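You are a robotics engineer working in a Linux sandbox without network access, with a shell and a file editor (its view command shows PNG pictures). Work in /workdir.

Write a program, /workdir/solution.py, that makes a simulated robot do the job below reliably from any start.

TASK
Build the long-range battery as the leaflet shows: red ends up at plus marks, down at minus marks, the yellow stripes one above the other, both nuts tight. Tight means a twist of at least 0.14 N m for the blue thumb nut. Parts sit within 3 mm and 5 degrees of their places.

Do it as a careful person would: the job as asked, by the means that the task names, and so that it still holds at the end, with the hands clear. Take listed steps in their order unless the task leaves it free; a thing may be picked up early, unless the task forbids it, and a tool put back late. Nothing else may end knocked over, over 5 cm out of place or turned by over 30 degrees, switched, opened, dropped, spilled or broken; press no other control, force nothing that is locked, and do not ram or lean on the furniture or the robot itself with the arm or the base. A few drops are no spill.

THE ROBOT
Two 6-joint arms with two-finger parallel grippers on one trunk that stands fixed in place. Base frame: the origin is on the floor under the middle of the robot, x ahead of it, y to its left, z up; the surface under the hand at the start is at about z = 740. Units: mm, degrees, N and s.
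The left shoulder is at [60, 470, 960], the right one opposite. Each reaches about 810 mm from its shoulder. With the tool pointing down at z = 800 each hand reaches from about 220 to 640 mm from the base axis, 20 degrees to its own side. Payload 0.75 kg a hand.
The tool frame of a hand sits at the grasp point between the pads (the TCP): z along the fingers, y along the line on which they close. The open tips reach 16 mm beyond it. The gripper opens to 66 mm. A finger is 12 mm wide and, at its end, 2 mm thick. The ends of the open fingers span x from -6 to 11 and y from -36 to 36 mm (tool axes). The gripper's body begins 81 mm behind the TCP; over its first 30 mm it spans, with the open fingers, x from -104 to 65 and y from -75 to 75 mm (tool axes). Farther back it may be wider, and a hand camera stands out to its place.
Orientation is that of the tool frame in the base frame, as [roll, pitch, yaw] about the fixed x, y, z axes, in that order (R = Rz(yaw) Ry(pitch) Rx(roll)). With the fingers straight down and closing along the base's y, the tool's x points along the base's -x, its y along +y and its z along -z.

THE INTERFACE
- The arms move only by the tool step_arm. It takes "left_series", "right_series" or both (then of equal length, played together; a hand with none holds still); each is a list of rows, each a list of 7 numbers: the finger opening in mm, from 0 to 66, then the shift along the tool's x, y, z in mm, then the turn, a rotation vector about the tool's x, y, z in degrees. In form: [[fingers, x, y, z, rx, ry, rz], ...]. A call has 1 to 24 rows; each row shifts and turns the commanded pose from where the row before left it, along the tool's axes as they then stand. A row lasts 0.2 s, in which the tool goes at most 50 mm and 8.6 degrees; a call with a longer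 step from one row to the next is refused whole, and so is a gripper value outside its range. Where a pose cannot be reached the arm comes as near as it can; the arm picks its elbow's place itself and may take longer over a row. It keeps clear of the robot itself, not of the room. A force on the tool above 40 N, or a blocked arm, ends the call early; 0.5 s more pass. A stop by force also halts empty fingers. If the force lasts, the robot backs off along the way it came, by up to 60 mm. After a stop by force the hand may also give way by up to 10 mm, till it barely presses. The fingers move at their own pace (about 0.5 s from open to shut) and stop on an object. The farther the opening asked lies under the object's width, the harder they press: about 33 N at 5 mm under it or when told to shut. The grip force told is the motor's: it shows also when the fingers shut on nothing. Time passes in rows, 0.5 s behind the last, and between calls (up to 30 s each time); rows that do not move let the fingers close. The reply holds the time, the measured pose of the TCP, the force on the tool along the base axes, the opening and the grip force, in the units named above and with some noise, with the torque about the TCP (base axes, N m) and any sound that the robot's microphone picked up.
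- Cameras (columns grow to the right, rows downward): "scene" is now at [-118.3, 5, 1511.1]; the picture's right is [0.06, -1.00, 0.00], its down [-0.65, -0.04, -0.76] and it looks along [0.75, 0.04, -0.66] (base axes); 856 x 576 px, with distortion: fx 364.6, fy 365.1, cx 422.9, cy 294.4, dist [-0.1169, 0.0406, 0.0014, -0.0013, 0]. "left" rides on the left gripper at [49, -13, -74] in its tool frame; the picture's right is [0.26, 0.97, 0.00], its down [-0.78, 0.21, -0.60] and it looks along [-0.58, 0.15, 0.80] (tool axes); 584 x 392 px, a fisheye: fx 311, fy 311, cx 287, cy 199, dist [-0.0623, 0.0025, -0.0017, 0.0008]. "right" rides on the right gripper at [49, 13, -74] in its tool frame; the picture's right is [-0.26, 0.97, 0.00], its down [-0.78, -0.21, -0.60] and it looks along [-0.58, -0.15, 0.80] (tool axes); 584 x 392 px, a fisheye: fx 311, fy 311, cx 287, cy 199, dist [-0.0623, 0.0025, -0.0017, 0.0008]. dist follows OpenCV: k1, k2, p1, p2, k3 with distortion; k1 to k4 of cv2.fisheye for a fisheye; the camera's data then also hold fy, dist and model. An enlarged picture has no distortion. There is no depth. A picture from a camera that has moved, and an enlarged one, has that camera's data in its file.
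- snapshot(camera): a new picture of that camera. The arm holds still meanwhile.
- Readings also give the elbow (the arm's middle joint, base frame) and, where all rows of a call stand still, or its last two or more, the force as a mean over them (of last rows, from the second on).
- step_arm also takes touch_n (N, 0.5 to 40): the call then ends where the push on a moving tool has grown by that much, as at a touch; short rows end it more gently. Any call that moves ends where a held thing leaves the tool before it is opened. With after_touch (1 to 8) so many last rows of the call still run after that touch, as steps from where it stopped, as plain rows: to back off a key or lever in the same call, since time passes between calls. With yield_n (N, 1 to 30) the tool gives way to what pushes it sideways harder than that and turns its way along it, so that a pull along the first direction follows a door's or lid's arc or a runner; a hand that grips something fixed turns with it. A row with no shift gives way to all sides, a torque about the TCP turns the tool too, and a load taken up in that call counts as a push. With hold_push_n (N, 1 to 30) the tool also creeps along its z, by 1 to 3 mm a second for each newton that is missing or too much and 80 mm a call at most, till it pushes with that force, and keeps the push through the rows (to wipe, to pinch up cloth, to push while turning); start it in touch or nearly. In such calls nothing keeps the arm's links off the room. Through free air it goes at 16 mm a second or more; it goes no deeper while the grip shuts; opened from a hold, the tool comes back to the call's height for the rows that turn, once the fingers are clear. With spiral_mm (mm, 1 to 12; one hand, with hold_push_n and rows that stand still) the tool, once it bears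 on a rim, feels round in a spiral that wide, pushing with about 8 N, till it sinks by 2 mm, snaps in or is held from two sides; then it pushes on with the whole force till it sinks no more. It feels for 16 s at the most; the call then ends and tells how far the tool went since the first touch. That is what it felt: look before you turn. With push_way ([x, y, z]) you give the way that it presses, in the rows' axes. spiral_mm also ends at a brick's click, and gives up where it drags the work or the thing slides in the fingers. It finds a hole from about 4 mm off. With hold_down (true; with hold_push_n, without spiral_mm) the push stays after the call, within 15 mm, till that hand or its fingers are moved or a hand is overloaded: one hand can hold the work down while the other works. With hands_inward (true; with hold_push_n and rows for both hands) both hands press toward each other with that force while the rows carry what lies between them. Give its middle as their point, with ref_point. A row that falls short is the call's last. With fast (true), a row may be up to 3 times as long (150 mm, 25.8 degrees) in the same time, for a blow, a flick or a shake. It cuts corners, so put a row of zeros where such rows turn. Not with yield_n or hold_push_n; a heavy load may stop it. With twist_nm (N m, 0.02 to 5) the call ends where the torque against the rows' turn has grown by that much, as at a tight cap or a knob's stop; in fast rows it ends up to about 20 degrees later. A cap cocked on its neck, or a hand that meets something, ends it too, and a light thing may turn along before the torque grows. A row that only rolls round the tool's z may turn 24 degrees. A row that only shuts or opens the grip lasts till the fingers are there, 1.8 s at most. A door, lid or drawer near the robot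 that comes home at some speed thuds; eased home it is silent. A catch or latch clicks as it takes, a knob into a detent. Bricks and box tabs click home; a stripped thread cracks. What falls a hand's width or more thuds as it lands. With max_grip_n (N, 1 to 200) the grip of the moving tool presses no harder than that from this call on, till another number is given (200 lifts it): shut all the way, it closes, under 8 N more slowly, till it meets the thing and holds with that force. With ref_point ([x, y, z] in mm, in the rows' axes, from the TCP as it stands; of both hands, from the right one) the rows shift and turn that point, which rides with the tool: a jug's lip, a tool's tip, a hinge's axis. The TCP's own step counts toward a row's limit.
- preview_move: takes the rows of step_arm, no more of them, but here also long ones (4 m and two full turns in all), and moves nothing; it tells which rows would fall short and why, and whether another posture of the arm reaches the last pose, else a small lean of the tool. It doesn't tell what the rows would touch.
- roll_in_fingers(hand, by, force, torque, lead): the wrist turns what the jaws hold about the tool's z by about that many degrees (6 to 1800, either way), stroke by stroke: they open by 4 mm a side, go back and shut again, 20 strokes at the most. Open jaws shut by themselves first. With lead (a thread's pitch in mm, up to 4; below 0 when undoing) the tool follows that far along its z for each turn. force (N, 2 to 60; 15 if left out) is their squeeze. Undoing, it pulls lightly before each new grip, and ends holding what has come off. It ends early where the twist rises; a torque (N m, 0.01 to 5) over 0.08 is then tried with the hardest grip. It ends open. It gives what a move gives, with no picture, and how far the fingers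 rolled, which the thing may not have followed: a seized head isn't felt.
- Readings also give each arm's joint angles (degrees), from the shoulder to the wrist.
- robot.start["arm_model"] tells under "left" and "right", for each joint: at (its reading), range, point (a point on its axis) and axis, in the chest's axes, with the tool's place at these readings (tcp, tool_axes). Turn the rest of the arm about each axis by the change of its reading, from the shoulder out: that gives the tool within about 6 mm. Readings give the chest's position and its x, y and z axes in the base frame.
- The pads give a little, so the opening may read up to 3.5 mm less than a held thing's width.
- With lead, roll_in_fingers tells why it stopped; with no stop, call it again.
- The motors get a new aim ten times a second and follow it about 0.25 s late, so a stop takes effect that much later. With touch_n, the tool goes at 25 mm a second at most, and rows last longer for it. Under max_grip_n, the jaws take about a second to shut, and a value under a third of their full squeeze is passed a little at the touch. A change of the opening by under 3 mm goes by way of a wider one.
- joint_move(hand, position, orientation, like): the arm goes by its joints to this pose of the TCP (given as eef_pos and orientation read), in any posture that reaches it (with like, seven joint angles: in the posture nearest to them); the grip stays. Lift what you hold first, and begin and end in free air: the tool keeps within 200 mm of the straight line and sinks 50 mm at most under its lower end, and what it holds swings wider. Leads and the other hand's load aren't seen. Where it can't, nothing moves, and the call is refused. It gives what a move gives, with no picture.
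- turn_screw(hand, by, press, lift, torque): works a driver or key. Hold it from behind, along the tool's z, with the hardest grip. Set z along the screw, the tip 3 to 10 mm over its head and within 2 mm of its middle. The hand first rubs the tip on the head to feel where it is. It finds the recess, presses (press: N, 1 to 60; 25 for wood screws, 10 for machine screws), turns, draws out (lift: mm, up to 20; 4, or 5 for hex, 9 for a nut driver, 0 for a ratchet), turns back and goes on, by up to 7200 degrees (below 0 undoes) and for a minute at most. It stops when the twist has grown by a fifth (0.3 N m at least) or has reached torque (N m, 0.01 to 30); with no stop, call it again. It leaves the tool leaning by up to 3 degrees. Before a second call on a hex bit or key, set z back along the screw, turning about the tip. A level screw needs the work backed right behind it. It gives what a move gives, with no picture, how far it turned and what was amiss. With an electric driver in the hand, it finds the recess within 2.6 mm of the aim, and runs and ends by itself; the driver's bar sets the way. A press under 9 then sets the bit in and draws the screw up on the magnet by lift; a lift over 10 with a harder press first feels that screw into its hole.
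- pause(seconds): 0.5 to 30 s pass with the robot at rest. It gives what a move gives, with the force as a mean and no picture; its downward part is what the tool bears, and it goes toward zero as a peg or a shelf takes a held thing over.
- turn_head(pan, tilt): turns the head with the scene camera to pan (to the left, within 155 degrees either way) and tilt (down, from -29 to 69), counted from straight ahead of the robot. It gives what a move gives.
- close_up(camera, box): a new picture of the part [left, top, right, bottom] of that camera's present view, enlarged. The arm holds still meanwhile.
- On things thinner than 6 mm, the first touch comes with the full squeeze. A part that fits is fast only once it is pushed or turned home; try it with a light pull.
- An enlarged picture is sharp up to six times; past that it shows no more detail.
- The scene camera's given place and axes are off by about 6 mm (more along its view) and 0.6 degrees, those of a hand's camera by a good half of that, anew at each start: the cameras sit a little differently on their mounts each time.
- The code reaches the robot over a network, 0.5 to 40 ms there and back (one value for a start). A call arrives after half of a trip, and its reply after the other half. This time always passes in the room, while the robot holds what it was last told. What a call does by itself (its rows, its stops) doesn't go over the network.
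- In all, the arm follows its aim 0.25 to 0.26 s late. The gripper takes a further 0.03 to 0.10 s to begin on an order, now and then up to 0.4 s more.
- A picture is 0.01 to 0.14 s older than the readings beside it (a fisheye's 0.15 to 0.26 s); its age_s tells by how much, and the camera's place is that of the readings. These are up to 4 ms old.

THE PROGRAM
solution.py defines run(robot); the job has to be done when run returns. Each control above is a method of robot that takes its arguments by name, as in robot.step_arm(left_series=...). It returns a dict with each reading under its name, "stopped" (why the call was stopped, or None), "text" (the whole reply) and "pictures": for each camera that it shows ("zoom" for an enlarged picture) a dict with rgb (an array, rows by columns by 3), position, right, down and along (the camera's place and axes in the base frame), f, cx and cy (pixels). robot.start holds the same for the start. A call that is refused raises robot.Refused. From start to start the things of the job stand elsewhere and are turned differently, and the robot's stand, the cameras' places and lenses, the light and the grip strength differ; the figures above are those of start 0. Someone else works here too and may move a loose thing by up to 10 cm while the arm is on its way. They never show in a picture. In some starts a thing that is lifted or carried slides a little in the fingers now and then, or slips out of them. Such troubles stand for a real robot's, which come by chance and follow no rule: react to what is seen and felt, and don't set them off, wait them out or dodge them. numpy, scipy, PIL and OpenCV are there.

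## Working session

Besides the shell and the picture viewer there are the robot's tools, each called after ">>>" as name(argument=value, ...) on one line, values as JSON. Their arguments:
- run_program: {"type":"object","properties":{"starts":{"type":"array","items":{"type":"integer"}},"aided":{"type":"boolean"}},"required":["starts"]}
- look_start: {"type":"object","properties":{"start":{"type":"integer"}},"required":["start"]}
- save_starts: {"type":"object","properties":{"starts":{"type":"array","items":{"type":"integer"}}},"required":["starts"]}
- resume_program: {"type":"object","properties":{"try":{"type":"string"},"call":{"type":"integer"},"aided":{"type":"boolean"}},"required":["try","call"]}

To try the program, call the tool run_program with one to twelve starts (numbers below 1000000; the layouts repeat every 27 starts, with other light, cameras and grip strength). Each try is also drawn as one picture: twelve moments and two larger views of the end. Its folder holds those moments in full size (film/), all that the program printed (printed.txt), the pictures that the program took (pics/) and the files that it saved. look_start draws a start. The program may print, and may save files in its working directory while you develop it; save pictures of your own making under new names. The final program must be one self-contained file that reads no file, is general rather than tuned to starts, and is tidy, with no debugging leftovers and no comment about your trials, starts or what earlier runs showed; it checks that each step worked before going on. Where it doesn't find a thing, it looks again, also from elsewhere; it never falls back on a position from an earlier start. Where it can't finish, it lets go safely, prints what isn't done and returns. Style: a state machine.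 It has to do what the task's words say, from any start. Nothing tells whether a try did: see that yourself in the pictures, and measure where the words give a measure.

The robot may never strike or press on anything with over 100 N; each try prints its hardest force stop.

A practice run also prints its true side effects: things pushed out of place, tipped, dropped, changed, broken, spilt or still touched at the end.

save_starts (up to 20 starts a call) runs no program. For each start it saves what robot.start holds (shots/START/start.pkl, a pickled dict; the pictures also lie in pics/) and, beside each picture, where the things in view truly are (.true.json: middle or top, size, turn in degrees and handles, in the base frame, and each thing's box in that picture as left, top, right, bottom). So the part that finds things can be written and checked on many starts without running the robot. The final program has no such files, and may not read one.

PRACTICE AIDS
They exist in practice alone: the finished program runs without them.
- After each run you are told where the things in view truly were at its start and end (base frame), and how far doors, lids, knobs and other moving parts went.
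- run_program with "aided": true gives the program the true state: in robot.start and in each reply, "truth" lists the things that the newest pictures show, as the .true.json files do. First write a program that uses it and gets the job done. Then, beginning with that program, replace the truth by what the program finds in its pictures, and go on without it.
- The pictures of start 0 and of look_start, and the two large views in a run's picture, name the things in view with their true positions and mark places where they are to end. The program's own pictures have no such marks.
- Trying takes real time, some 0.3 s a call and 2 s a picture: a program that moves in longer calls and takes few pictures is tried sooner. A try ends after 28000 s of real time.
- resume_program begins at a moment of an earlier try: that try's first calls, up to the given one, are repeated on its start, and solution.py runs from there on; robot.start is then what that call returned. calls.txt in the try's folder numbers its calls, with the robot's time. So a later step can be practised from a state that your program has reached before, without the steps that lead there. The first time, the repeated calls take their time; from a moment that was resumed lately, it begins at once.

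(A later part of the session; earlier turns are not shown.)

```bash
cd /workdir && cat src/f_plan.py
```

```text
# ---------------------------------------------------------------- planning

BARRED, REGRASP = 1000.0, 14.0
SPINS = np.array([level(0, 0, 0, yaw) for yaw in range(0, 360, 15)])


def clearance(tools, solids, points):
    """For each pose of the tool, how far its solids stay from the points."""
    if len(tools):
        points = points[norm(points - tools[:, :3, 3].mean(0), axis=1) < 230]
    if not len(tools) or not len(points):
        return np.full(len(tools), 99.0)
    planes = np.vstack([part.planes for part in solids]).astype(np.float32)
    starts = np.cumsum([0] + [len(part.planes) for part in solids[:-1]])
    depths = (planes @ inv(tools).astype(np.float32)) @ np.c_[points, np.ones(len(points))].T.astype(np.float32)
    return np.min([part.max(1).min(1) for part in np.split(depths, starts[1:], axis=1)], axis=0)


class Move:
    """One carry: an arm takes a thing, turned as `source`, with a grasp, and puts it at `target`."""

    def __init__(self, cost, arm, kind, grasp, source, target, place):
        self.cost, self.arm, self.kind, self.grasp = cost, arm, kind, grasp
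        self.source, self.target, self.place = source, target, place


def cheapest(moves):
    return min(moves, key=lambda move: move.cost)


def toll(kind):
    """The cost of putting a part down on the way; a red-down cell would have to stand on its button."""
    return REGRASP * (8 if kind is RED_DOWN else 1)


class Planner:
    """Chooses arms, grasps and free spots by the strain on the joints and the room round the hand.

    After a failure, `shuffle` adds chance to the costs, so that another way gets its turn.
    """

    def __init__(self, arms, ground, shuffle=0.0):
        self.arms, self.ground, self.shuffle = arms, ground, shuffle
        self.random, self.hands = np.random.default_rng(int(100 * shuffle)), {}

    def costs(self, arm, tools, opening, others, fine=False):
        """What each of these poses of the tool costs; fine work wants a well bent elbow."""
        if opening not in self.hands:
            self.hands[opening] = fingers(opening) + HAND_BODY
        solids, joints = self.hands[opening], arm.solve(tools)
        elbow, roll, pitch, spin = joints[:, 2:].T
        lean = np.degrees(np.arccos(np.clip(-tools[:, 2, 2], -1, 1)))
        cost = ((ramp(elbow, 50, 22) * (7 if fine else 3.5)) ** 2 + (roll / 35) ** 2 + (lean / 28) ** 2
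                + (2.5 * ramp(pitch, 32, 14)) ** 2 + (spin / 150) ** 2 + self.shuffle * self.random.random(len(tools)))
        corners = np.vstack([part.points for part in solids])
        heights = tools[:, 2, :3] @ corners.T + tools[:, 2, 3:] - TABLE
        able = ((joints > JOINT_LOW) & (joints < JOINT_HIGH)).all(1) & (heights.min(1) > 0)
        cloud = np.vstack([np.zeros((0, 3))] + [thing.cloud() for thing in others])
        room = np.minimum(clearance(tools[able], solids, cloud), heights[able][:, corners[:, 2] < 0].min(1))
        cost[able] += (np.maximum((11 if fine else 16) - room, 0) / 2.2) ** 2 + BARRED * (room < 1.5)
        cost[able] += (4 * ramp(clearance(tools[able], solids, self.ground.backdrop), 30, 0)) ** 2
        return np.where(able, cost, 2 * BARRED)

    def options(self, kind, grasps, at, others, fine=False):
        """For each arm and grasp, the least cost of holding a part there, and how it is then turned."""
        turned = at @ SPINS if kind.round else at[None]
        if kind is NUT and tilt_of(at) > 45:        # either face may end up on top
            turned = np.vstack([turned, turned @ pose((0, 0, NUT_HEIGHT), FLIP[:3, :3])])
        tools = (turned[:, None] @ grasps).reshape(-1, 4, 4)
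        on_stud = kind is NUT and fine
        cost = np.array([self.costs(arm, tools, kind.openings[fine], [] if on_stud else others, fine)
                         for arm in self.arms])
        if on_stud:
            cost += BARRED * (tools[:, 2, 2] > -0.997) + [(arm.solve(tools)[:, 5] + 140) / 60 for arm in self.arms]
        cost = cost.reshape(len(self.arms), len(turned), -1)
        cost += REGRASP * (grasps[:, 2, 2] > -0.5) if kind.round else 3 * grasps[:, 1, 1] ** 2
        if kind is LID and fine:    # the lid must not hide the holder from the camera
            cost += REGRASP * (grasps[:, 1, 1] ** 2 + ramp(grasps[:, 2, 0], -0.25, 0.1))
        return cost.min(1), turned[cost.argmin(1)]

    def join(self, kind, grasps, taking, leaving, place=None):
        total = taking[0] + leaving[0]
        best = np.unravel_index(total.argmin(), total.shape)
        return Move(total[best], self.arms[best[0]], kind, grasps[best[1]], taking[1][best], leaving[1][best], place)

    def crowding(self, cloud, spots, others):
        """The cost of putting a part, given by its points, on each of these spots of the table."""
        feet = cv2.convexHull(cloud[:, :2].astype(np.float32))[:, 0]
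        feet = np.vstack([np.linspace(feet, np.roll(feet, 1, axis=0), 6).reshape(-1, 2), (0, 0)])
        feet = feet @ spots[:, :2, :2].transpose(0, 2, 1) + spots[:, None, :2, 3]
        free = np.ones(GRID.shape[:2], np.uint8)
        for thing in others:
            cv2.fillConvexPoly(free, cv2.convexHull(grid_index(thing.cloud())[:, ::-1].copy()), 0)
        apart = GRID_STEP * value_at(cv2.distanceTransform(free, cv2.DIST_L2, 3), feet).min(1)
        edge = value_at(self.ground.room, feet).min(1)
        return (4 * ramp(apart, 60, 16)) ** 2 + (4 * ramp(edge, 55, 16)) ** 2 + BARRED * (np.minimum(apart, edge) < 16)

    def spots(self, kind, others, lying=False):
        """Free spots near the robot where a part can be put down and taken anew, with their costs."""
        posture = kind.lying() if lying else np.eye(4)
        yaws = range(0, 360, 45 if lying else 360 if kind.round else 30)
        spots = np.array([level(x, y, TABLE, yaw) for x in range(300, 560, 50) for y in range(-350, 401, 50)
                          for yaw in yaws])
        costs = self.crowding(apply(posture, kind.cloud), spots, others)
        return [(spot @ posture, cost + toll(kind)) for spot, cost in zip(spots, costs) if cost < 10]

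    def by_way_of_table(self, part, taking, leavings, others):
        """First legs to spots from which the part can be built in."""
        kind, legs = part.kind, []
        for spot, cost in self.spots(kind, others):
            there = self.options(kind, kind.grasps, spot, others)
            legs.append(self.join(kind, kind.grasps, taking, there))
            onward = min(self.join(kind, kind.grasps, there, leaving).cost for leaving in leavings)
            legs[-1].cost += cost + min(onward, 3 * toll(kind) + BARRED * (tilt_of(part.pose) < 45))
            legs[-1].cost += gap(part.pose, spot) / 200
        return legs

    def relaying(self, part, others):
        """Moves that lay a fallen part, still on its side, where the hand can get at its end."""
        kind, grasps, legs = part.kind, part.kind.crosswise(), []
        taking = self.options(kind, grasps, part.pose, others)
        for spot, cost in sorted(self.spots(kind, others, True), key=lambda entry: gap(part.pose, entry[0]))[:160]:
            legs.append(self.join(kind, grasps, taking, self.options(kind, grasps, spot, others)))
            legs[-1].cost += cost + self.options(kind, kind.grasps, spot, others)[0].min()
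        return legs

    def clearing(self, things, loose, place):
        """Moves that take the nearest neighbour away from a part that is hemmed in."""
        near = [thing for thing in loose if thing.kind.round and 15 < gap(thing.pose, place) < 130]
        if not near:
            return []
        part = min(near, key=lambda thing: gap(thing.pose, place))
        kind, others = part.kind, [thing for thing in things if thing is not part]
        taking, legs = self.options(kind, kind.grasps, part.pose, others), []
        for spot, cost in self.spots(kind, others):
            legs.append(self.join(kind, kind.grasps, taking, self.options(kind, kind.grasps, spot, others)))
            legs[-1].cost += cost + BARRED * (gap(spot, place) < 170)
        return legs

    def direct(self, things, parts, places, holder):
        """For each part and place, the move that builds it straight in; and the options behind them."""
        kind = parts[0].kind
        takings = [self.options(kind, kind.grasps, part.pose, [t for t in things if t is not part]) for part in parts]
        others = [thing for thing in things if thing is not parts[0] or len(parts) > 1]
        leavings = [self.options(kind, kind.grasps, holder @ place, others, True) for place in places]
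        moves = [[self.join(kind, kind.grasps, taking, leaving, place) for leaving, place in zip(leavings, places)]
                 for taking in takings]
        return moves, takings, leavings

    @staticmethod
    def share_out(moves):
        """The moves that give each part its own place at the least cost in all."""
        cap = 3 * toll(moves[0][0].kind)
        pairs = zip(*linear_sum_assignment(np.minimum([[move.cost for move in row] for row in moves], cap)))
        return [(part, moves[part][place]) for part, place in pairs]

    def next_move(self, things, parts, places, holder):
        moves, takings, leavings = self.direct(things, parts, places, holder)
        index, move = min(self.share_out(moves), key=lambda pair: pair[1].cost)
        part = parts[index]
        others = [thing for thing in things if thing is not part]
        if move.cost > toll(part.kind) + 6:
            move = cheapest(moves[index] + self.by_way_of_table(part, takings[index], leavings, others))
        if move.cost >= BARRED and tilt_of(part.pose) > 45:
            move = cheapest([move] + self.relaying(part, others))
        return move

    def onward(self, things, load, held, places, holder):
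        """The move for a part that the one arm holds already."""
        kind, grasps, taking = load.kind, inv(held)[None], (np.zeros((1, 1)), load.pose[None, None])
        moves = [self.join(kind, grasps, taking, self.options(kind, grasps, holder @ place, things, True), place)
                 for place in places]
        for lying in {False, tilt_of(load.pose) > 45}:
            for spot, cost in self.spots(kind, things, lying):
                moves.append(self.join(kind, grasps, taking, self.options(kind, grasps, spot, things)))
                moves[-1].cost += cost + gap(spot, holder) / 40 + lying * 3 * toll(kind)
        return cheapest(moves)

    def work_spot(self, loose, holder, built, steps):
        """The move that takes the holder to where the rest of the job is easiest, or None."""
        spots = np.array([level(x, y, TABLE, yaw) for yaw in range(0, 180, 15)
                          for x in range(270, 480, 10) for y in range(-200, 201, 10)])
        crowding = self.crowding(HOLDER.cloud, spots, loose)
        left, right = (norm(spots[:, :2, 3] - arm.shoulder[:2], axis=1) for arm in self.arms)
        rough = crowding + np.min([extra + ((near - 490).clip(0) / 25) ** 2 + ((far - 560).clip(0) / 30) ** 2
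                                   for near, far, extra in ((right, left, 0), (left, right, 2 * REGRASP))], axis=0)
        taking = self.options(HOLDER, HOLDER.grasps, holder, loose + [thing.within(holder) for thing in built])
        moves = []
        for group in np.split(np.arange(len(spots)), 12):
            for _ in range(2):
                index = group[rough[group].argmin()]
                group = group[norm(spots[group, :2, 3] - spots[index, :2, 3], axis=1) > 45]
                for spot in (spots[index], spots[index] @ SPINS[12]) if rough[index] < BARRED else ():
                    move = self.join(HOLDER, HOLDER.grasps, taking, self.options(HOLDER, HOLDER.grasps, spot, loose))
                    if move.cost < BARRED:
                        move.cost += REGRASP * (1 + 2 * len(built)) + crowding[index]
                        move.cost += self.outlook(loose, spot, built, steps)
                        moves.append(move)
        at_edge = ramp(value_at(self.ground.room, holder[:3, 3]), 60, 30)
        staying = self.outlook(loose, holder, built, steps) + 30 * at_edge
        return cheapest(moves) if moves and cheapest(moves).cost < staying else None

    def outlook(self, loose, spot, built, steps):
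        """What the remaining steps would cost with the holder on that spot."""
        things, total = loose + [Thing(HOLDER, spot)] + [thing.within(spot) for thing in built], 0.0
        for kind, places in steps:
            parts = [thing for thing in loose if thing.kind is kind]
            if parts:
                moves, _, leavings = self.direct(things, parts, places, spot)
                detour = 1.5 * toll(kind) + max(each[0].min() for each in leavings)
                total += sum(min(move.cost, detour) for _, move in self.share_out(moves))
            things = [thing for thing in things if thing not in parts] + [Thing(kind, spot @ at) for at in places]
        return total

    def steadying(self, loose, holder, place):
        """The move that stands one hand's fingertips in the way of the battery's far end, which
        swings round when the other hand tightens a nut."""
        nut, moves = holder @ place, []
        chocks = CHOCKS[clearance(CHOCKS, fingers(CHOCK_OPENING) + HAND_BODY, BATTERY_WALLS) > 2]
        chocks = level(0, 0, 0, 180 * (place[0, 3] < 0)) @ chocks
        others = loose + [Thing(TURNING_HAND, nut)]
        for helper, turner in itertools.permutations(self.arms):
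            tools = holder @ chocks
            across = ((tools @ pose((0, 0, -200)))[:, 1, 3] - nut[1, 3]) * np.sign(helper.shoulder[1]) < 60
            cost = self.costs(helper, tools, CHOCK_OPENING, others) + BARRED * across
            cost += self.costs(helper, tools @ DRAWN_BACK, CHOCK_OPENING, others) / 2
            cost += self.costs(turner, pinch(nut[:3, 3], (0, 0, 20), turner.heading(nut), 0)[None], 34, [], True)
            moves.append(Move(cost.min(), helper, HOLDER, chocks[cost.argmin()], holder, holder, None))
        return cheapest(moves)

    def viewpoint(self, arm, things, point, distance, yaw, lean):
        """A pose of the hand, about so turned from its heading, whose camera looks at a point."""
        ways = np.array(list(itertools.product(range(-60, 61, 15), LEANS)))
        tools = np.array([pinch(point, (-10, 0, distance), arm.heading(pose(point)) + a, b) for a, b in ways])
        cost = self.costs(arm, np.array([raised(tool, -15) for tool in tools]), arm.opening, things)
        return tools[(0.3 * cost + np.abs(ways - (yaw, lean)) @ (1 / 15, 1 / 8)).argmin()]
```

```bash
cd /workdir && cat src/c_shapes.py && cat src/e_arm.py
```

```text
# ---------------------------------------------------------------- the parts

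UP, DOWN = np.array([0, 0, 1.0]), np.array([0, 0, -1.0])
TABLE = 740.0
SOCKETS = [(x, y) for y in (22, -22) for x in (0, -25, 25)]
STUDS = [(-49, 9), (49, 9)]
RACK_HOLES = (-42, 0, 42)
SOCKET_FLOOR, HOLDER_TOP, CELL_TOP, LID_TOP, STUD_TOP = 5.0, 20.0, 75.0, 81.1, 87.5
CELL_LENGTH, NUT_HEIGHT, THREAD_PITCH = 70.0, 14.0, 0.8
FLIP = pose((0, 0, CELL_LENGTH), turn((180, 0, 0)))


def lathe(profile, x=0.0, y=0.0, corners=32):
    return [ring(radius, z, x, y, corners) for radius, z in profile]


def slab(a, b, top, radius, chamfer):
    return [rectangle(a, b, 0, radius=radius), rectangle(a, b, top - chamfer, radius=radius),
            rectangle(a - chamfer, b - chamfer, top, radius=radius - chamfer)]


def mark_place(socket):
    return socket[0], 5.2 * np.sign(socket[1]), 20.3


def mark(socket):
    """The mark beside a socket, in the leaflet's zigzag."""
    x, y, z = mark_place(socket)
    if (x != 0) == (y > 0):
        return Part(plus_sign(3.86, 1.06, z, x, y), RED, UP, name="mark")
    return Part(rectangle(3.85, 1.05, z, x, y), LIGHT, UP, name="mark")


def stud(x, y):
    return Part(lathe([(2.47, HOLDER_TOP), (2.47, STUD_TOP - 1.5), (1.2, STUD_TOP)], x, y, 16),
                EITHER, slack=0.15, name="stud")


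HOLDER_SHAPE = ([Part(slab(61, 38, HOLDER_TOP, 6.2, 0.83), DARK, name="body")]
                + [Part(ring(10.9, 19.1, *socket), DARK, UP, name="socket") for socket in SOCKETS]
                + [mark(socket) for socket in SOCKETS] + [stud(*place) for place in STUDS])
LID_SHAPE = ([Part(slab(61, 38.05, 6.1, 6.3, 1.0), DARK, name="plate"),
              Part(box((50, -50), (-38.2,), (4.6, 0.8))[[0, 2, 3, 1]], YELLOW, (0, -1, 0), 0.3, "stripe"),
              Part(rectangle(15, 15, 22.1), TEAL, UP, name="label"),
              Part([rectangle(18, 20, 6.1, radius=2), rectangle(18, 20, 20, radius=2),
                    rectangle(17.4, 19.4, 21.4, radius=1.4), rectangle(16, 18, 22)], EITHER, slack=0.3, name="block"),
              Part(box((-7.8, 7.8), (-19.9, -24.4), (9.3, 17)), YELLOW, slack=0.3, name="plug")]
             + [Part(ring(2.87, 5.3, *place), DARK, UP, name="hole") for place in STUDS])
CELL_SHAPE = [Part(lathe([(9.7, 0), (10.5, 0.8), (10.5, 56.55)]), TEAL, name="sleeve"),
              Part(lathe([(10.5, 56.55), (10.5, 68.7), (9.7, 69.5)]), RED, name="band"),
              Part(ring(4.5, 69.7), TEAL, UP, name="button"), Part(ring(7.9, 0), RED, DOWN, name="base")]
RACK_SHAPE = ([Part(slab(66, 26, 20, 4, 1), YELLOW, slack=0.6, name="body")]
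              + [Part(ring(11.3, 19.5, x), DARK, UP, 0.5, "socket") for x in RACK_HOLES])
NUT_SHAPE = [Part(lathe([(8.9, 0), (9.3, 0.6), (9.3, 13.4), (8.9, NUT_HEIGHT)]), BLUE, slack=0.35, name="knurl"),
             Part(ring(2.9, 13.4), EITHER, UP, 0.2, "bore"), Part(ring(2.9, 0.6), EITHER, DOWN, 0.2, "bore")]
FINGER = np.array([(-1.6, -0.06, 16.0), (8.42, -0.06, 15.9), (-1.24, 1.62, 16.93), (8.08, 1.62, 16.84),
                   (-15.75, 3.83, -23.86), (17.58, 3.83, -24.19), (-14.3, 19.94, -23.87), (16.15, 19.94, -24.17)])
HAND_BODY = [Part(box((-104, 65), (-75, 75), (-81, -220)), None), Part(box((30, 68), (-35, 35), (-70, -81)), None)]


def fingers(opening):
    """The finger ends in the tool frame, and their roots as a mere screen."""
    parts = []
    for side in (-1, 1):
        root = np.vstack([FINGER[4:] + (0, 0, 2), box((-27, 26), (7, 36), (-60, -81))])
        for points, tone in ((FINGER, DARK), (root * (1.1, 1, 1) + (0, -0.6, 0), None)):
            parts.append(Part((points + (0, opening / 2, 0)) * (1, side, 1), tone, name="finger"))
    return parts


def column(radius, low, high, x=0.0, y=0.0):
    heights = np.linspace(low, high, int((high - low) / 9) + 2)
    return np.vstack(lathe([(radius, z) for z in heights], x, y, 10 if radius > 5 else 4))


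def sheet(a, b, z):
    return box(np.linspace(-a, a, int(a / 4.5) + 2), np.linspace(-b, b, int(b / 4.5) + 2), (z,))


def downward(yaw, lean=0.0):
    """Fingers down; a lean below zero takes the hand's body toward its camera's side."""
    return turn((0, 0, yaw)) @ turn((0, 180 + lean, 0))


def pinch(point, pad, yaw, lean, floor=None):
    """The tool's pose that puts a point of the pads on a part's point; with `floor`, at the
    height that keeps the fingertips so far up."""
    rotation = downward(yaw, lean)
    place = np.array(point, float) - rotation @ pad
    if floor is not None:
        place[2] = floor - (FINGER[:2] @ rotation.T)[:, 2].min()
    return pose(place, rotation)


class Kind:
    """A sort of part.  Its frame stands on the middle of its underside as it is built in.

    cloud: points that the hand must keep off.  grasps: the tool's poses in that frame.
    openings: of the fingers, to take it and to let it go.  widths: what a good grip reads.
    rim, seat: its heights in the holder where it first meets its place and where it rests.
    """

    def __init__(self, name, shape, cloud, grasps=(), openings=(), widths=(), round_=False, rim=0.0, seat=0.0):
        self.name, self.shape, self.cloud, self.grasps = name, shape, cloud, np.array(grasps)
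        self.openings, self.widths, self.round, self.rim, self.seat = openings, widths, round_, rim, seat

    def lying(self):
        """The pose of a round part that lies along x, its own x upward."""
        radius, _, length = self.cloud.max(0)
        return frame_from_axes([UP, (0, -1, 0), (1, 0, 0)], (-length / 2, 0, radius))

    def crosswise(self):
        """The grasps, either way round, that take a round part from the side."""
        length = self.cloud[:, 2].max()
        return np.array([pinch((0, 0, share * length), (3, 0, 11.5), 0, way * lean)
                         for share in (0.3, 0.5, 0.7) for way in (-1, 1) for lean in range(54, 127, 12)])


LEANS = (0, -8, -15, -22, -29, -36, -43, -50, -57)
CELL = dict(cloud=column(10.5, 0, CELL_LENGTH), openings=(40, 28), widths=(17.5, 23), round_=True,
            grasps=[pinch((0, 0, 61), (3, 0, 8 if lean > -55 else 10), 0, lean) for lean in LEANS + (-65, -72)],
            rim=HOLDER_TOP, seat=SOCKET_FLOOR)
RED_UP = Kind("red-up cell", CELL_SHAPE, **CELL)
RED_DOWN = Kind("red-down cell", moved(CELL_SHAPE, FLIP), **CELL)
LID = Kind("lid", LID_SHAPE, np.vstack([sheet(61, 38, 3), sheet(18, 21, 22)]),
           [pinch((0, y, 0), (3.4, 0, 12), yaw, lean, 7.5) for lean in range(-45, 40, 10)
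            for yaw, y in ((90, 0), (-90, 0), (0, -2), (180, -2))], (60, 54), (32, 47), False, 87.0, CELL_TOP)
NUT = Kind("nut", NUT_SHAPE, column(9.6, 0, NUT_HEIGHT),
           [pinch((0, 0, 0), (1.2, 0, 11), 0, lean, 1.5) for lean in LEANS], (36, 30), (15, 20.5), True, 88.0, 84.0)
HOLDER = Kind("holder", HOLDER_SHAPE,
              np.vstack([sheet(61, 38, HOLDER_TOP)] + [column(2.5, HOLDER_TOP, STUD_TOP, *at) for at in STUDS]),
              [pinch((*at, 66), (3, 0, 9), yaw, lean) for at in STUDS for yaw in range(0, 360, 15) for lean in LEANS],
              (26, 22), (2, 7))
RACK = Kind("rack", RACK_SHAPE, sheet(66, 26, 20))
TURNING_HAND = Kind("turning hand", [], np.vstack(lathe([(28, 5), (41, 45), (60, 70), (70, 90), (85, 100)]
                                                        + [(110, z) for z in range(102, 240, 20)])))
BATTERY_WALLS = np.array([point for point in box(range(-61, 62, 2), range(-38, 39, 2), range(0, 100, 5))
                          if abs(point[0]) == 61 or abs(point[1]) == 38])
CHOCKS = np.array([pinch((-47, 47, 11), (3.4, 0, 16), yaw, lean) @ level(0, 0, 0, spin) for lean in (35, 45, 55)
                   for yaw in range(70, 191, 10) for spin in range(0, 360, 30)])     # fingertips beside the holder
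CHOCK_OPENING, DRAWN_BACK = 6, pose((0, 0, -50))


class Thing:
    """A part at a pose."""

    def __init__(self, kind, matrix):
        self.kind, self.pose = kind, matrix

    def within(self, frame):
        return Thing(self.kind, frame @ self.pose)

    def shape(self, slack=0.0, name=None):
        return moved(self.kind.shape, self.pose, slack, name)

    def cloud(self):
        return apply(self.pose, self.kind.cloud)


# ---------------------------------------------------------------- one arm

JOINT_LOW = np.array([-170, -80, 22, -100, 14, -168])
JOINT_HIGH = np.array([170, 78, 150, 100, 122, 168])
FRICTION = np.array([0.32, 0.68, 0.42, 0.2, 0.12, 0.22])
SAG = np.array([0, 0.12, 0.12, 0.45, 0.5, 0])
ERROR_SPREAD = np.array([1, 1, 1, 3, 3, 3, 12, 12, 4, 0.4, 0.4])


class Trouble(Exception):
    """A step did not work out; the job goes on from a fresh look."""


class Link:
    """Calls the robot and keeps its newest readings."""

    def __init__(self, robot):
        self.robot, self.readings = robot, dict(robot.start)

    def call(self, name, **arguments):
        try:
            reply = getattr(self.robot, name)(**arguments)
        except self.robot.Refused as refusal:
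            raise Trouble(f"{name} was refused: {refusal}") from None
        self.readings.update(reply)
        return reply

    def close_up(self, camera, corners):
        return View(self.call("close_up", camera=camera, box=[int(v) for v in corners])["pictures"]["zoom"])


class Arm:
    """Kinematics and motion.  Joints: heading, shoulder, elbow, roll, pitch and spin.

    The readings come from the motors; `error` (joint offsets, shift and tilt of the shoulder)
    turns them into the true pose.  The soft joints stop short of their command by FRICTION
    and sag under the hand's weight.
    """

    def __init__(self, link, side):
        self.link, self.side = link, side
        start = link.robot.start
        model = start["arm_model"][side]
        points = np.vstack([model["point"], model["tcp"]])[[1, 3, 5, 7]]
        self.shoulder = points[0] + start["chest position"]
        self.lengths = norm(np.diff(points, axis=0), axis=1)
        self.lens = Lens(start["pictures"][side])
        self.mount = inv(self.reading()) @ self.lens.frame
        self.error, self.calibrated_at = np.zeros(11), None
        self.bias, self.idle_twists = np.zeros(6), []
        self.breakaway = {way: np.array([0.5, 0, 0.65]) for way in (-1, 1)}
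        self.command = self.centre = self.joints
        self.opening = self.read("grip_width")

    def read(self, name):
        return self.link.readings[f"{self.side}_{name}"]

    def reading(self):
        rotation = Rotation.from_euler("xyz", self.read("orientation"), degrees=True)
        return pose(self.read("eef_pos"), rotation.as_matrix())

    def chain(self, joints):
        upper = turn((0, 0, joints[0])) @ turn((0, joints[1], 0))
        fore = upper @ turn((0, joints[2], 0))
        hand = fore @ turn((0, 0, joints[3])) @ turn((0, joints[4], 0)) @ turn((0, 0, joints[5]))
        return pose(self.shoulder + self.lengths @ np.array([upper[:, 2], fore[:, 2], hand[:, 2]]), hand)

    def angles(self, tools):
        """Inverse of chain, for one pose or many; beyond the reach the elbow comes out straight."""
        a, b, c = self.lengths
        x, y, z = (tools[..., :3, 3] - c * tools[..., :3, 2] - self.shoulder).T
        elbow = np.arccos(np.clip((x * x + y * y + z * z - a * a - b * b) / (2 * a * b), -1, 1))
        shoulder = np.arctan2(np.hypot(x, y), z) - np.arctan2(b * np.sin(elbow), a + b * np.cos(elbow))
        heading = np.arctan2(y, x)
        hand = Rotation.from_euler("zy", -np.array([heading, shoulder + elbow]).T).as_matrix() @ tools[..., :3, :3]
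        wrist = [np.arctan2(hand[..., 1, 2], hand[..., 0, 2]), np.arccos(np.clip(hand[..., 2, 2], -1, 1)),
                 np.arctan2(hand[..., 2, 1], -hand[..., 2, 0])]
        return np.degrees([heading, shoulder, elbow, *wrist]).T

    def base(self):
        return pose(self.shoulder + self.error[6:9], turn((*self.error[9:], 0))) @ pose(-self.shoulder)

    def true(self, joints):
        return self.base() @ self.chain(joints + self.error[:6])

    def solve(self, tools):
        return self.angles(inv(self.base()) @ tools) - self.error[:6]

    @property
    def joints(self):
        return self.angles(self.reading())

    @property
    def tool(self):
        return self.true(self.joints)

    def heading(self, place):
        return np.degrees(np.arctan2(*(place[:2, 3] - self.shoulder[:2])[::-1]))

    def within_reach(self, tool):
        """That pose, drawn toward the shoulder as far as the elbow needs."""
        while self.solve(tool)[2] < JOINT_LOW[2]:
            tool = pose(-3 * turn((0, 0, self.heading(tool)))[:, 0]) @ tool
        return tool

    def jacobian(self, joints, point):
        """How far a point of the tool goes for a degree of each joint."""
        places = np.array([apply(self.true(joints + step), point) for step in np.eye(7, 6) * 0.01])
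        return (places[:6] - places[6]).T / 0.01

    def balance(self, joints):
        """The command that pushes no joint away from these angles."""
        return joints + self.bias + SAG * self.jacobian(joints, (0, 0, -100))[2]

    def calibrate(self, sightings, place):
        """Sets `error` from joint angles and the poses, in the tool frame, of a thing at that place."""
        def misfit(error):
            self.error = error
            offs = [inv(place) @ self.true(joints) @ seen for joints, seen in sightings]
            return np.concatenate([error / ERROR_SPREAD]
                                  + [np.r_[turn_of(off[:3, :3]) / 0.15, off[:3, 3] / 0.4] for off in offs])

        self.error = least_squares(misfit, self.error).x

    def jump(self, tool):
        """A move by the joints through free air, after which the command is known exactly."""
        command = self.balance(self.solve(tool))
        target = self.chain(command)
        reply = self.link.call(
            "joint_move", hand=self.side, position=target[:3, 3].tolist(), like=self.read("joint angles"),
            orientation=Rotation.from_matrix(target[:3, :3]).as_euler("xyz", degrees=True).tolist())
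        self.command = self.centre = command
        self.heed(reply)

    def heed(self, reply, harmless=()):
        """Tells whether a move ran to its end.  A stop is a trouble, unless for a harmless reason."""
        if reply["stopped"]:
            self.command, self.centre = self.joints, self.balance(self.joints)
            if not any(reason in reply["stopped"] for reason in harmless):
                raise Trouble(reply["stopped"])
        return not reply["stopped"]

    def send(self, steps, harmless=(), **options):
        rows = [[float(self.opening), *map(float, step)] for step in steps]
        calls = [{self.side + "_series": rows[first:first + 24], **options} for first in range(0, len(rows), 24)]
        return all(self.heed(self.link.call("step_arm", **call), harmless) for call in calls)

    def play(self, commands):
        """Sends joint commands as rows, split where a step would be too long."""
        rows = []
        for command in commands:
            for count in itertools.count(int(np.abs(command - self.command).max() / 8) + 1):
                poses = [self.chain(joints) for joints in np.linspace(self.command, command, count + 1)]
                steps = [inv(a) @ b for a, b in zip(poses, poses[1:])]
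                steps = np.array([np.r_[step[:3, 3], turn_of(step[:3, :3])] for step in steps])
                if (norm(steps.reshape(-1, 2, 3), axis=2) < (36, 8.3)).all():
                    break
            rows.extend(steps)
            self.command = command
        self.send(rows)

    def spin(self, angle, step=23.5, **options):
        """Turns the last joint to that angle; tells whether it got there."""
        change = angle - self.command[5]
        count = int(abs(change) / step) + 1
        self.command, self.centre = np.r_[self.command[:5], angle], np.r_[self.centre[:5], angle]
        return self.send([(0, 0, 0, 0, 0, change / count)] * count, ("torque grew", "left the tool"), **options)

    def feel_friction(self):
        """Turns the last joint to and fro in free air, to learn what the torque reads with no load."""
        start = self.command[5]
        for change in range(12, 97, 12):
            self.spin(start + change)
            self.idle_twists.append(self.read("moment")[2])
        self.spin(start)

    def twist(self, change):
        """Turns the last joint a little further and tells the torque against it."""
        self.spin(self.command[5] + change)
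        return self.read("moment")[2] - np.mean(self.idle_twists)

    def follow(self, path, free=True):
        """Goes through joint waypoints, leading each joint by its friction."""
        commands, way = [], np.zeros(6)
        start = anchor = self.joints
        for joints in path:
            moving = np.abs(joints - anchor) > 0.15
            way, anchor = np.where(moving, np.sign(joints - anchor), way), np.where(moving, joints, anchor)
            commands.append(self.balance(joints) + FRICTION * way)
        self.centre = self.balance(path[-1])
        self.play(commands + commands[-1:])
        if free and path[-1][2] > 45:
            lag = (np.abs(self.joints - start) > 1) * np.clip(path[-1] - self.joints, -0.6, 0.6)
            self.bias = np.clip(self.bias + 0.2 * lag, -0.6, 0.6)

    def move(self, *tools, step=32.0, free=True):
        """Takes the TCP along straight lines through these poses."""
        path = [self.joints]
        for tool in tools:
            first, last = path[-1], self.solve(self.within_reach(tool))
            start, end = self.true(first), self.true(last)
            count = int(max(norm(end[:3, 3] - start[:3, 3]) / step, np.abs(last - first).max() / 6.5)) + 1
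            for share in np.arange(1, count + 1) / count:
                joints = first + share * (last - first)
                between = pose(start[:3, 3] + share * (end - start)[:3, 3], self.true(joints)[:3, :3])
                exact = self.solve(between)
                path.append(exact if np.abs(exact - joints).max() < 45 and exact[2] > 15 else joints)
        self.follow(path[1:], free)

    def lift(self, height, **options):
        self.move(raised(self.tool, height), **options)

    def hold(self, change=(0, 0, 0)):
        """The command that keeps the wrist as it is and pushes the first three joints by so much."""
        return np.r_[self.balance(self.joints)[:3] + change, self.centre[3:]]

    def lower(self, change):
        """Turns the shoulder alone."""
        lead = FRICTION[1] * np.sign(change)
        self.play([self.hold((0, lead + share * change, 0)) for share in (0.3, 0.6, 0.85, 1, 1)])

    def aim(self, tip, goal, tolerance=0.55):
        """Trims the heading and the elbow by short pulses, till the shoulder alone would lower
        the tip onto the goal.  Returns the miss that it found at first."""
        def needs():
            speeds = self.jacobian(self.joints, tip)[:, :3]
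            need = np.linalg.solve(speeds, goal - apply(self.tool, tip))
            return need, np.abs(need) * norm(speeds - np.outer(speeds[:, 1], speeds[2] / speeds[2, 1]), axis=0)

        need, miss = needs()
        first = norm(miss)
        for _ in range(12):
            if not 0.2 < need[1] < 1.3:
                self.lower(need[1] - 0.65)
                need, miss = needs()
                continue
            if norm(miss) < tolerance:
                break
            way, wanted = np.where(miss > 0.6 * tolerance, np.sign(need), 0), np.minimum(np.abs(need), 0.7)
            kick = way * (np.where(way > 0, self.breakaway[1], self.breakaway[-1]) + 1.15 * wanted)
            self.play([self.hold(share * kick) for share in (0, 1, 0.3)])
            before, (need, miss) = need, needs()
            gone = (before - need) * way
            short = np.where(gone < 0.3 * wanted, np.maximum(wanted, 0.1), wanted - gone)
            for side, values in self.breakaway.items():
                values[:] = np.clip(values + (way == side) * np.clip(0.7 * short, -0.15, 0.15), 0.25, 1.3)
        return first

    def dip(self, tip, z):
        """Lowers the tip to a height by the shoulder alone; tells how far it stays above it."""
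        self.lower((z - apply(self.tool, tip)[2]) / self.jacobian(self.joints, tip)[2, 1])
        return apply(self.tool, tip)[2] - z

    def grip(self, opening):
        self.opening = opening
        if not self.send(np.zeros((3, 6)), ("left the tool",)):
            self.send(np.zeros((3, 6)))
        return self.read("grip_width")

    def picture(self, points, widest=170):
        """An enlarged picture from the hand's camera, at rest, that shows these points."""
        self.link.call("pause", seconds=0.5)
        pixels = self.lens.pixels(apply(inv(self.tool @ self.mount), points))
        centre = (pixels.min(0) + pixels.max(0)) / 2
        half = np.clip(np.ptp(pixels, axis=0).max() / 2 + 12, 90, widest) * np.array([1, 0.25])
        centre = np.clip(centre, half, self.lens.size - half)
        view = self.link.close_up(self.side, np.r_[centre - half, centre + half])
        view.frame = self.tool @ self.mount
        return view

    def locate(self, view, shape, guesses, spread, search=0.0, blockers=()):
        """The best fit of a shape in a picture just taken; `found` is its pose on the bench."""
        camera, matches = view.frame, []
        screens = moved(fingers(self.read("grip_width")), inv(self.mount)) + moved(blockers, inv(camera))
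        for guess in guesses:
            guess = inv(camera) @ guess
            if search:
                guess = slid(view, shape, guess, min(170, search * view.focal[0] / guess[2, 3]), screens)[0]
            matches.append(Match(view, shape, guess, spread, 24 if spread[0] > 2 else 12, screens))
        match = max(matches, key=Match.merit)
        match.found = camera @ match.pose
        return match

    def find_camera(self):
        """Sets the camera's mount by where it sees the fingers."""
        matches = []
        for opening in (46, 36, 54):
            shape = fingers(self.grip(opening))
            view = self.picture(apply(self.tool, box((0, 8), (-36, 36), (10,))))
            for depth in range(-12, 13, 3):
                guess = slid(view, shape, pose((0, 0, depth)) @ inv(self.mount), 80)[0]
                matches.append(Match(view, shape, guess, (0.5, 0.5, 0.5, 4, 4, 4)))
            best = max(matches, key=Match.quality)
            if best.quality() > 0.88:
                break
        self.mount = inv(best.pose)
```

```bash
cd /workdir && sed -n 1,330p src/g_job.py
```

```text
# ---------------------------------------------------------------- the job

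HALVES = [box((200, 780), (10, 630), (TABLE,)), box((200, 780), (-480, 130), (TABLE,))]
SPIN_GRIP, FIRM_GRIP = (0.6, 0, 16.5), (2.7, 0, 16.5)     # on the wrist's axis; nearer the middle of the pads
NUT_GRIP_HEIGHT = 85.5
STROKE_END, FIRM_STROKE = 160.0, 98.0       # in a longer stroke a firm grip would squeeze the nut out
FIRM_ANGLES = (-145, -15)   # from the holder's middle to the tool's x: the pads stand across the battery's pull
RUN_DOWN_TURN = 2050.0      # to just over the lid; one nut alone, run further, would tip it
SEATED_TWIST, SNUG_TWIST, ASKED_TWIST, TIGHT_TWIST = 0.04, 0.12, 0.14, 0.17
PROOF = 0.11                # the sum of readings beyond TIGHT_TWIST that noise does not reach
DRAGGED = 14.0              # only a tight nut drags the battery round so far in one stroke
SLIPPING_TURN = 730.0       # far more than a seated nut can follow
STRAINED = 32.0             # the cost beyond which no hand steadies the battery
LOOKOUTS = [level(x, y, TABLE + 240) for x in (330, 530) for y in (-280, -20, 240, 480)]
PATIENCE, MOST_STATES = 12, 500


def building_order(plus):
    """The leaflet's steps: each sort of part with its places in the holder."""
    return [(RED_UP, [level(*socket, SOCKET_FLOOR) for socket in SOCKETS if socket in plus]),
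            (RED_DOWN, [level(*socket, SOCKET_FLOOR) for socket in SOCKETS if socket not in plus]),
            (LID, [level(0, 0, CELL_TOP)]), (NUT, [level(*stud, LID_TOP) for stud in STUDS])]


class Job:
    """The state machine: each state is a method that returns the next one."""

    def __init__(self, robot):
        self.link = Link(robot)
        self.arms = [Arm(self.link, side) for side in ("left", "right")]
        self.arm = self.arms[0]             # the one at work
        self.helper = None                  # the one that steadies the battery
        self.order = building_order([socket for socket in SOCKETS if mark(socket).tone == RED])
        self.lens = self.ground = None
        self.holder = self.approved = None  # its pose; the pose at which it was judged well placed
        self.frame = None                   # its pose as the working hand sees it
        self.stood = None                   # its pose when the hand came to the present nut
        self.loose, self.built = [], []     # things on the table; things in the holder's frame
        self.move = self.held = None        # the present carry; the load's pose in the tool frame
        self.over_place = False             # a part that leaves the fingers now may be in its place
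        self.missed = []                    # where a part was looked for in vain
        self.screwing = []                  # the states still to come for the nuts, each with its nut
        self.turned = {}                    # for each nut: degrees run down
        self.trim = np.zeros(6)             # what the joint commands need to centre the fingers on a nut
        self.stroke = -STROKE_END           # the last joint's angle where a stroke begins
        self.slipped = 0.0                  # degrees turned against the present nut since it met its seat
        self.setbacks = 0                   # troubles since the last success

    def run(self):
        state = self.prepare
        for count in itertools.count():
            if self.setbacks >= PATIENCE or count >= MOST_STATES:
                state = self.give_up
            try:
                state = state()
            except (Trouble, ValueError) as trouble:
                print(f"{state.__name__}: {trouble}")
                self.setbacks += 1
                state = None if state == self.give_up else self.recover
            if state is None:
                return

    # ------------------------------------------------------------ what is known

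    def steps(self):
        """The steps that remain, with the places that are still empty."""
        steps = [(kind, [place for place in places if not any(thing.pose is place for thing in self.built)])
                 for kind, places in self.order]
        return [(kind, places) for kind, places in steps if places]

    def things(self):
        """All that stands on the table."""
        if self.holder is None or self.held is not None and self.move.kind is HOLDER:
            return self.loose
        return self.loose + [Thing(HOLDER, self.holder)] + [thing.within(self.holder) for thing in self.built]

    def surplus(self, kind):
        """How many more parts of a sort lie about than are still needed."""
        return sum(thing.kind is kind for thing in self.loose) - len(dict(self.steps()).get(kind, ()))

    def top(self):
        return LID_TOP if any(thing.kind is LID for thing in self.built) else HOLDER_TOP

    def assembly(self):
        """The shape of the holder with what is built into it."""
        shape = list(HOLDER.shape)
        for index, thing in enumerate(self.built):
            rise, slack = 0.0, 0.4
            if thing.kind is NUT:
                rise, slack = max(RUN_DOWN_TURN - self.turned.get(thing, 0), 0) * THREAD_PITCH / 360, 0.8
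            shape += moved(thing.shape(slack, f"part {index}"), level(0, 0, rise - 0.3))
        return shape

    def planner(self, *arms):
        return Planner(arms or self.arms, self.ground, 3.0 * self.setbacks)

    def nearest_arm(self, place):
        return min(self.arms, key=lambda arm: gap(pose(arm.shoulder), place))

    # ------------------------------------------------------------ going and looking

    def go_over(self, arm, tool, least):
        """Takes the hand, high enough for all on the way, to at least so far above that pose."""
        start, width, margin = arm.tool, 90.0, 32.0
        body = np.vstack([part.points for part in fingers(arm.opening) + HAND_BODY])
        if self.held is not None and arm is self.arm:
            load = apply(self.held, self.move.kind.cloud)
            body, width = np.vstack([body, load]), max(width, norm(load[:, :2], axis=1).max() + 40)
            margin += 28 if self.move.kind is HOLDER else 6     # a load makes the arm sag
        route = [start, tool]
        if max(start[0, 3], tool[0, 3]) > 560 and gap(start, tool) > 150:
            near, far = sorted(route, key=lambda end: end[0, 3])
            rotation = arm.true(0.65 * arm.solve(far) + 0.35 * arm.solve(near))[:3, :3]
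            route.insert(1, pose((0.65 * far[0, 3] + 0.35 * near[0, 3], far[1, 3], tool[2, 3]), rotation))
        track = np.vstack([np.linspace(a[:2, 3], b[:2, 3], 20) for a, b in zip(route, route[1:])])
        cloud = np.vstack([(0, 0, TABLE)] + [thing.cloud() for thing in self.things()])
        beside = norm(cloud[:, None, :2] - track, axis=2).min(1) < width
        hang = max(-(body @ end[2, :3]).min() for end in route)
        z = max(cloud[beside, 2].max(initial=TABLE) + margin + hang, tool[2, 3] + least)
        route = [raised(end, max(z - end[2, 3], 0)) for end in route]
        if route[0][2, 3] > start[2, 3] + 5:
            arm.move(route[0])
        arm.move(*route[1:])
        arm.jump(arm.within_reach(route[-1]))

    def park(self, arm):
        side = np.sign(arm.shoulder[1])
        parking = pose((300, 500 * side, 990), downward(7 * side))
        if gap(arm.tool, parking) > 40:
            if self.holder is None:
                arm.jump(parking)
            else:
                self.go_over(arm, raised(parking, -70), 70)

    def park_both(self):
        self.park(self.arm)
        if self.helper is not None:
            helper, self.helper = self.helper, None
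            helper.move(helper.tool @ DRAWN_BACK, step=10)
        for arm in self.arms:
            self.park(arm)

    def scene_view(self, points):
        pixels = self.lens.pixels(apply(inv(self.lens.frame), points))
        half = (np.ptp(pixels, axis=0) / self.lens.size).max() * self.lens.size / 2
        centre = np.clip((pixels.min(0) + pixels.max(0)) / 2, half, self.lens.size - half)
        return self.link.close_up("scene", np.r_[centre - half, centre + half])

    def closer_looks(self):
        """Surveys by the hands' cameras, of one part of the table after another."""
        for place in sorted(LOOKOUTS, key=lambda place: gap(place, self.move.source) if self.move else 0):
            arm = self.nearest_arm(place)
            tool = arm.within_reach(pose(place[:3, 3], downward(arm.heading(place))))
            arm.jump(tool)
            view = arm.picture(apply(tool, box((-170, 30), (-200, 200), (240,))), 220)
            self.park(arm)
            yield Survey([view])

    def sight(self, kind, guess, search):
        """Where the hand's camera sees a part that is about to be taken."""
        margin = box((-search, search), (-search, search), (0,))
        view = self.arm.picture((apply(guess, kind.cloud[::7])[:, None] + margin).reshape(-1, 3))
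        spread = (1, 1, 0.1, 8, 8, 2) if kind.round else (2, 2, 3, 8, 8, 3)
        if 45 < tilt_of(guess) < 135:
            spread = (6, 1, 0.1, 2, 8, 8)
        screens = [part for thing in self.things() if gap(thing.pose, guess) < 120 for part in thing.shape()]
        wider = np.maximum(spread, (3, 3, 0, 6, 6, 6))      # far from the holder, the arm's errors are less known
        match, freer = (self.arm.locate(view, kind.shape, [guess], each, search, screens) for each in (spread, wider))
        if freer.quality() > max(match.quality() + 0.12, 0.65):
            match = freer
        if match.quality() < (0.65 if kind.round and not self.setbacks else 0.45):
            raise Trouble(f"the {kind.name} is not where it was")
        return match.found

    def sight_load(self):
        """Looks at how the part sits in the fingers."""
        arm, kind = self.arm, self.move.kind
        view = arm.picture(apply(arm.tool @ self.held, kind.cloud))
        pivot = pose((3, 0, 9))
        guesses = [raised(arm.tool @ pivot @ pose(rotation=turn((0, angle, 0))) @ inv(pivot) @ self.held, -drop)
                   for drop in (0, 6, 12) for angle in (0, -7, 7)]
        match = arm.locate(view, kind.shape, guesses, (3, 3, 0.1 if kind.round else 2, 2.5, 2.5, 2.5), 6)
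        if match.quality() > 0.35:
            self.held = inv(arm.tool) @ match.found

    def sight_holder(self, search, least=0.4, guesses=()):
        """Corrects `frame`, from afar with a search or from near by."""
        arm, (a, b) = self.arm, (63 + search, 40 + search)
        view = arm.picture(apply(self.frame, box((-a, a), (-b, b), (self.top(),))))
        if search > 10:
            guesses = [*guesses, *(self.frame @ level(0, 0, 0, yaw) for yaw in (-6, 6))]
        screens = [] if self.held is None else moved(self.move.kind.shape, arm.tool @ self.held)
        spread = (1, 1, 2, 6, 6, 3) if search > 10 else (0.4, 0.4, 1, 3, 3, 1.5)
        match = arm.locate(view, self.assembly(), [self.frame, *guesses], spread, search, screens)
        if match.quality() < least:
            raise Trouble("the holder is not where it was")
        if match.quality() > 0.35:
            self.frame = match.found
        return match

    def stand_off(self):
        """Takes the hand to where its camera shows the whole top of the battery."""
        self.frame = self.holder
        middle = apply(self.holder, (0, 0, LID_TOP))
        self.go_over(self.arm, self.planner().viewpoint(self.arm, self.things(), middle, 100, 0, -30), 0)

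    def find_on_top(self, kind):
        """Tells whether the lid or a nut lies loose on the battery, and notes it as a loose part."""
        if kind is LID:
            guesses = [level(0, 0, LID_TOP, yaw) for yaw in range(-40, 41, 10)]
        elif kind is NUT:
            postures = [np.eye(4)] + [level(0, 0, 0, yaw) @ NUT.lying() for yaw in range(0, 180, 30)]
            guesses = [level(x, 0, LID_TOP) @ posture for x in (-60, 0, 60) for posture in postures]
        else:
            return False
        self.stand_off()
        view = self.arm.picture(apply(self.holder, box((-90, 90), (-70, 70), (LID_TOP,))))
        screens = moved(self.assembly(), raised(self.holder, -3))
        matches = [self.arm.locate(view, kind.shape, [self.holder @ guess], (5, 5, 5, 6, 6, 6), 40, screens)
                   for guess in guesses]
        seated = [self.holder @ thing.pose for thing in self.built if thing.kind is kind]
        matches = [match for match in matches if match.quality() >= 0.6 and len(match.good) >= 30
                   and all(gap(match.found, place) > 20 for place in seated)]
        if matches:
            self.loose, self.missed = self.loose + [Thing(kind, max(matches, key=Match.merit).found)], []
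        return bool(matches)

    # ------------------------------------------------------------ states: getting ready

    def prepare(self):
        for arm in self.arms:
            self.park(arm)
            arm.find_camera()
        self.link.call("turn_head", pan=6, tilt=52)
        self.lens = Lens(self.link.call("snapshot", camera="scene")["pictures"]["scene"])
        return self.survey

    def survey(self):
        self.park_both()
        survey = Survey([self.scene_view(half) for half in HALVES])
        for look in itertools.chain([survey], self.closer_looks()):
            holder = look.holder(self.assembly(), self.holder)
            if holder is not None:
                break
        else:
            raise Trouble("the holder is not to be seen")
        self.holder, self.loose = holder, survey.loose_things(holder, self.assembly())
        for kind in (RED_UP, RED_DOWN):
            if self.surplus(kind) < 0:
                self.loose += survey.strays(kind, holder, self.assembly(), self.loose)
        self.ground = Ground(survey, [thing for thing in self.things() if thing.kind is not NUT], self.ground)
        self.loose = [thing for thing in self.loose if self.ground.bears(thing)]
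        if self.surplus(RED_DOWN) < 0 < self.surplus(RED_UP):       # a cell has landed on its other end
            cell = next(thing for thing in self.loose if thing.kind is RED_UP)
            cell.kind, cell.pose = RED_DOWN, cell.pose @ FLIP
        return self.choose

    def search(self):
        """Looks from above for a part that the scene camera does not show as it truly lies."""
        kind = self.steps()[0][0]
        self.park_both()
        for look in self.closer_looks():
            found = look.loose_things(self.holder, self.assembly())
            found += look.strays(kind, self.holder, self.assembly(), found) if kind.round else []
            parts = [thing for thing in found if thing.kind is kind and self.ground.bears(thing)]
            if parts:
                part = max(parts, key=lambda part: look.fit(kind.shape, part.pose).quality())
                self.loose = [thing for thing in self.loose if thing.kind is not kind] + [part]
                self.missed = [place for place in self.missed if gap(place, part.pose) > 15]
                return self.choose
        self.missed = []
        if not self.find_on_top(kind):
            raise Trouble(f"no {kind.name} is to be seen")
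        return self.choose

    def choose(self):
        steps = self.steps()
        if self.held is not None:
            load = Thing(self.move.kind, self.arm.tool @ self.held)
            self.move = self.planner(self.arm).onward(self.things(), load, self.held, steps[0][1], self.holder)
            return self.carry
        if self.screwing:
            return self.steady
        if not steps:
            return self.inspect
        move, (kind, places) = None, steps[0]
        if kind is not NUT and (self.approved is None or gap(self.approved, self.holder) > 25):
            move = self.planner().work_spot(self.loose, self.holder, self.built, steps)
        if move is None:
            self.approved = self.holder
            parts = [thing for thing in self.loose
                     if thing.kind is kind and all(gap(place, thing.pose) > 15 for place in self.missed)]
            if not parts:
                return self.search
            move = self.planner().next_move(self.things(), parts, places, self.holder)
            if move.cost >= BARRED and tilt_of(move.source) > 45:
                move = cheapest([move] + self.planner().clearing(self.things(), self.loose, move.source))
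            if move.cost >= BARRED:
                self.missed.append(move.source)
                self.approved = None
                raise Trouble(f"there is no way to build the {kind.name} in")
        self.move, self.arm = move, move.arm
        if self.arm.calibrated_at is None or gap(self.arm.calibrated_at, self.holder) > 110:
            return self.calibrate
        return self.fetch

    def calibrate(self):
        """Learns the arm's errors from three looks at the holder."""
        arm, sightings, redness = self.arm, [], 0
        middle = apply(self.holder, (0, 0, self.top()))
        for distance, yaw, lean in ((150, 0, 0), (115, 40, -30), (115, -45, -25)):
            tool = self.planner().viewpoint(arm, self.things(), middle, distance, yaw, lean)
            if sightings:
                arm.move(raised(arm.tool, 25), raised(tool, 25), tool)
            else:
                self.go_over(arm, tool, 0)
                arm.move(tool)
            view = arm.picture(middle + box((-95, 95), (-95, 95), (0,)))
            if sightings:
                match = arm.locate(view, self.assembly(), [self.holder], (2.5, 2.5, 2.5, 6, 6, 6), 15)
            else:
                guesses = [self.holder @ level(0, 0, 0, angle) for angle in (0, -4, 4)]
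                match = arm.locate(view, self.assembly(), guesses, (4, 4, 4, 10, 10, 10), 55)
            if match.quality() < 0.5:
                raise Trouble("the holder is not where it was")
            sightings.append((arm.joints, arm.mount @ match.pose))
            arm.calibrate(sightings, self.holder)
            marks = view.pixels(apply(match.pose, [mark_place(socket) for socket in SOCKETS]))
```

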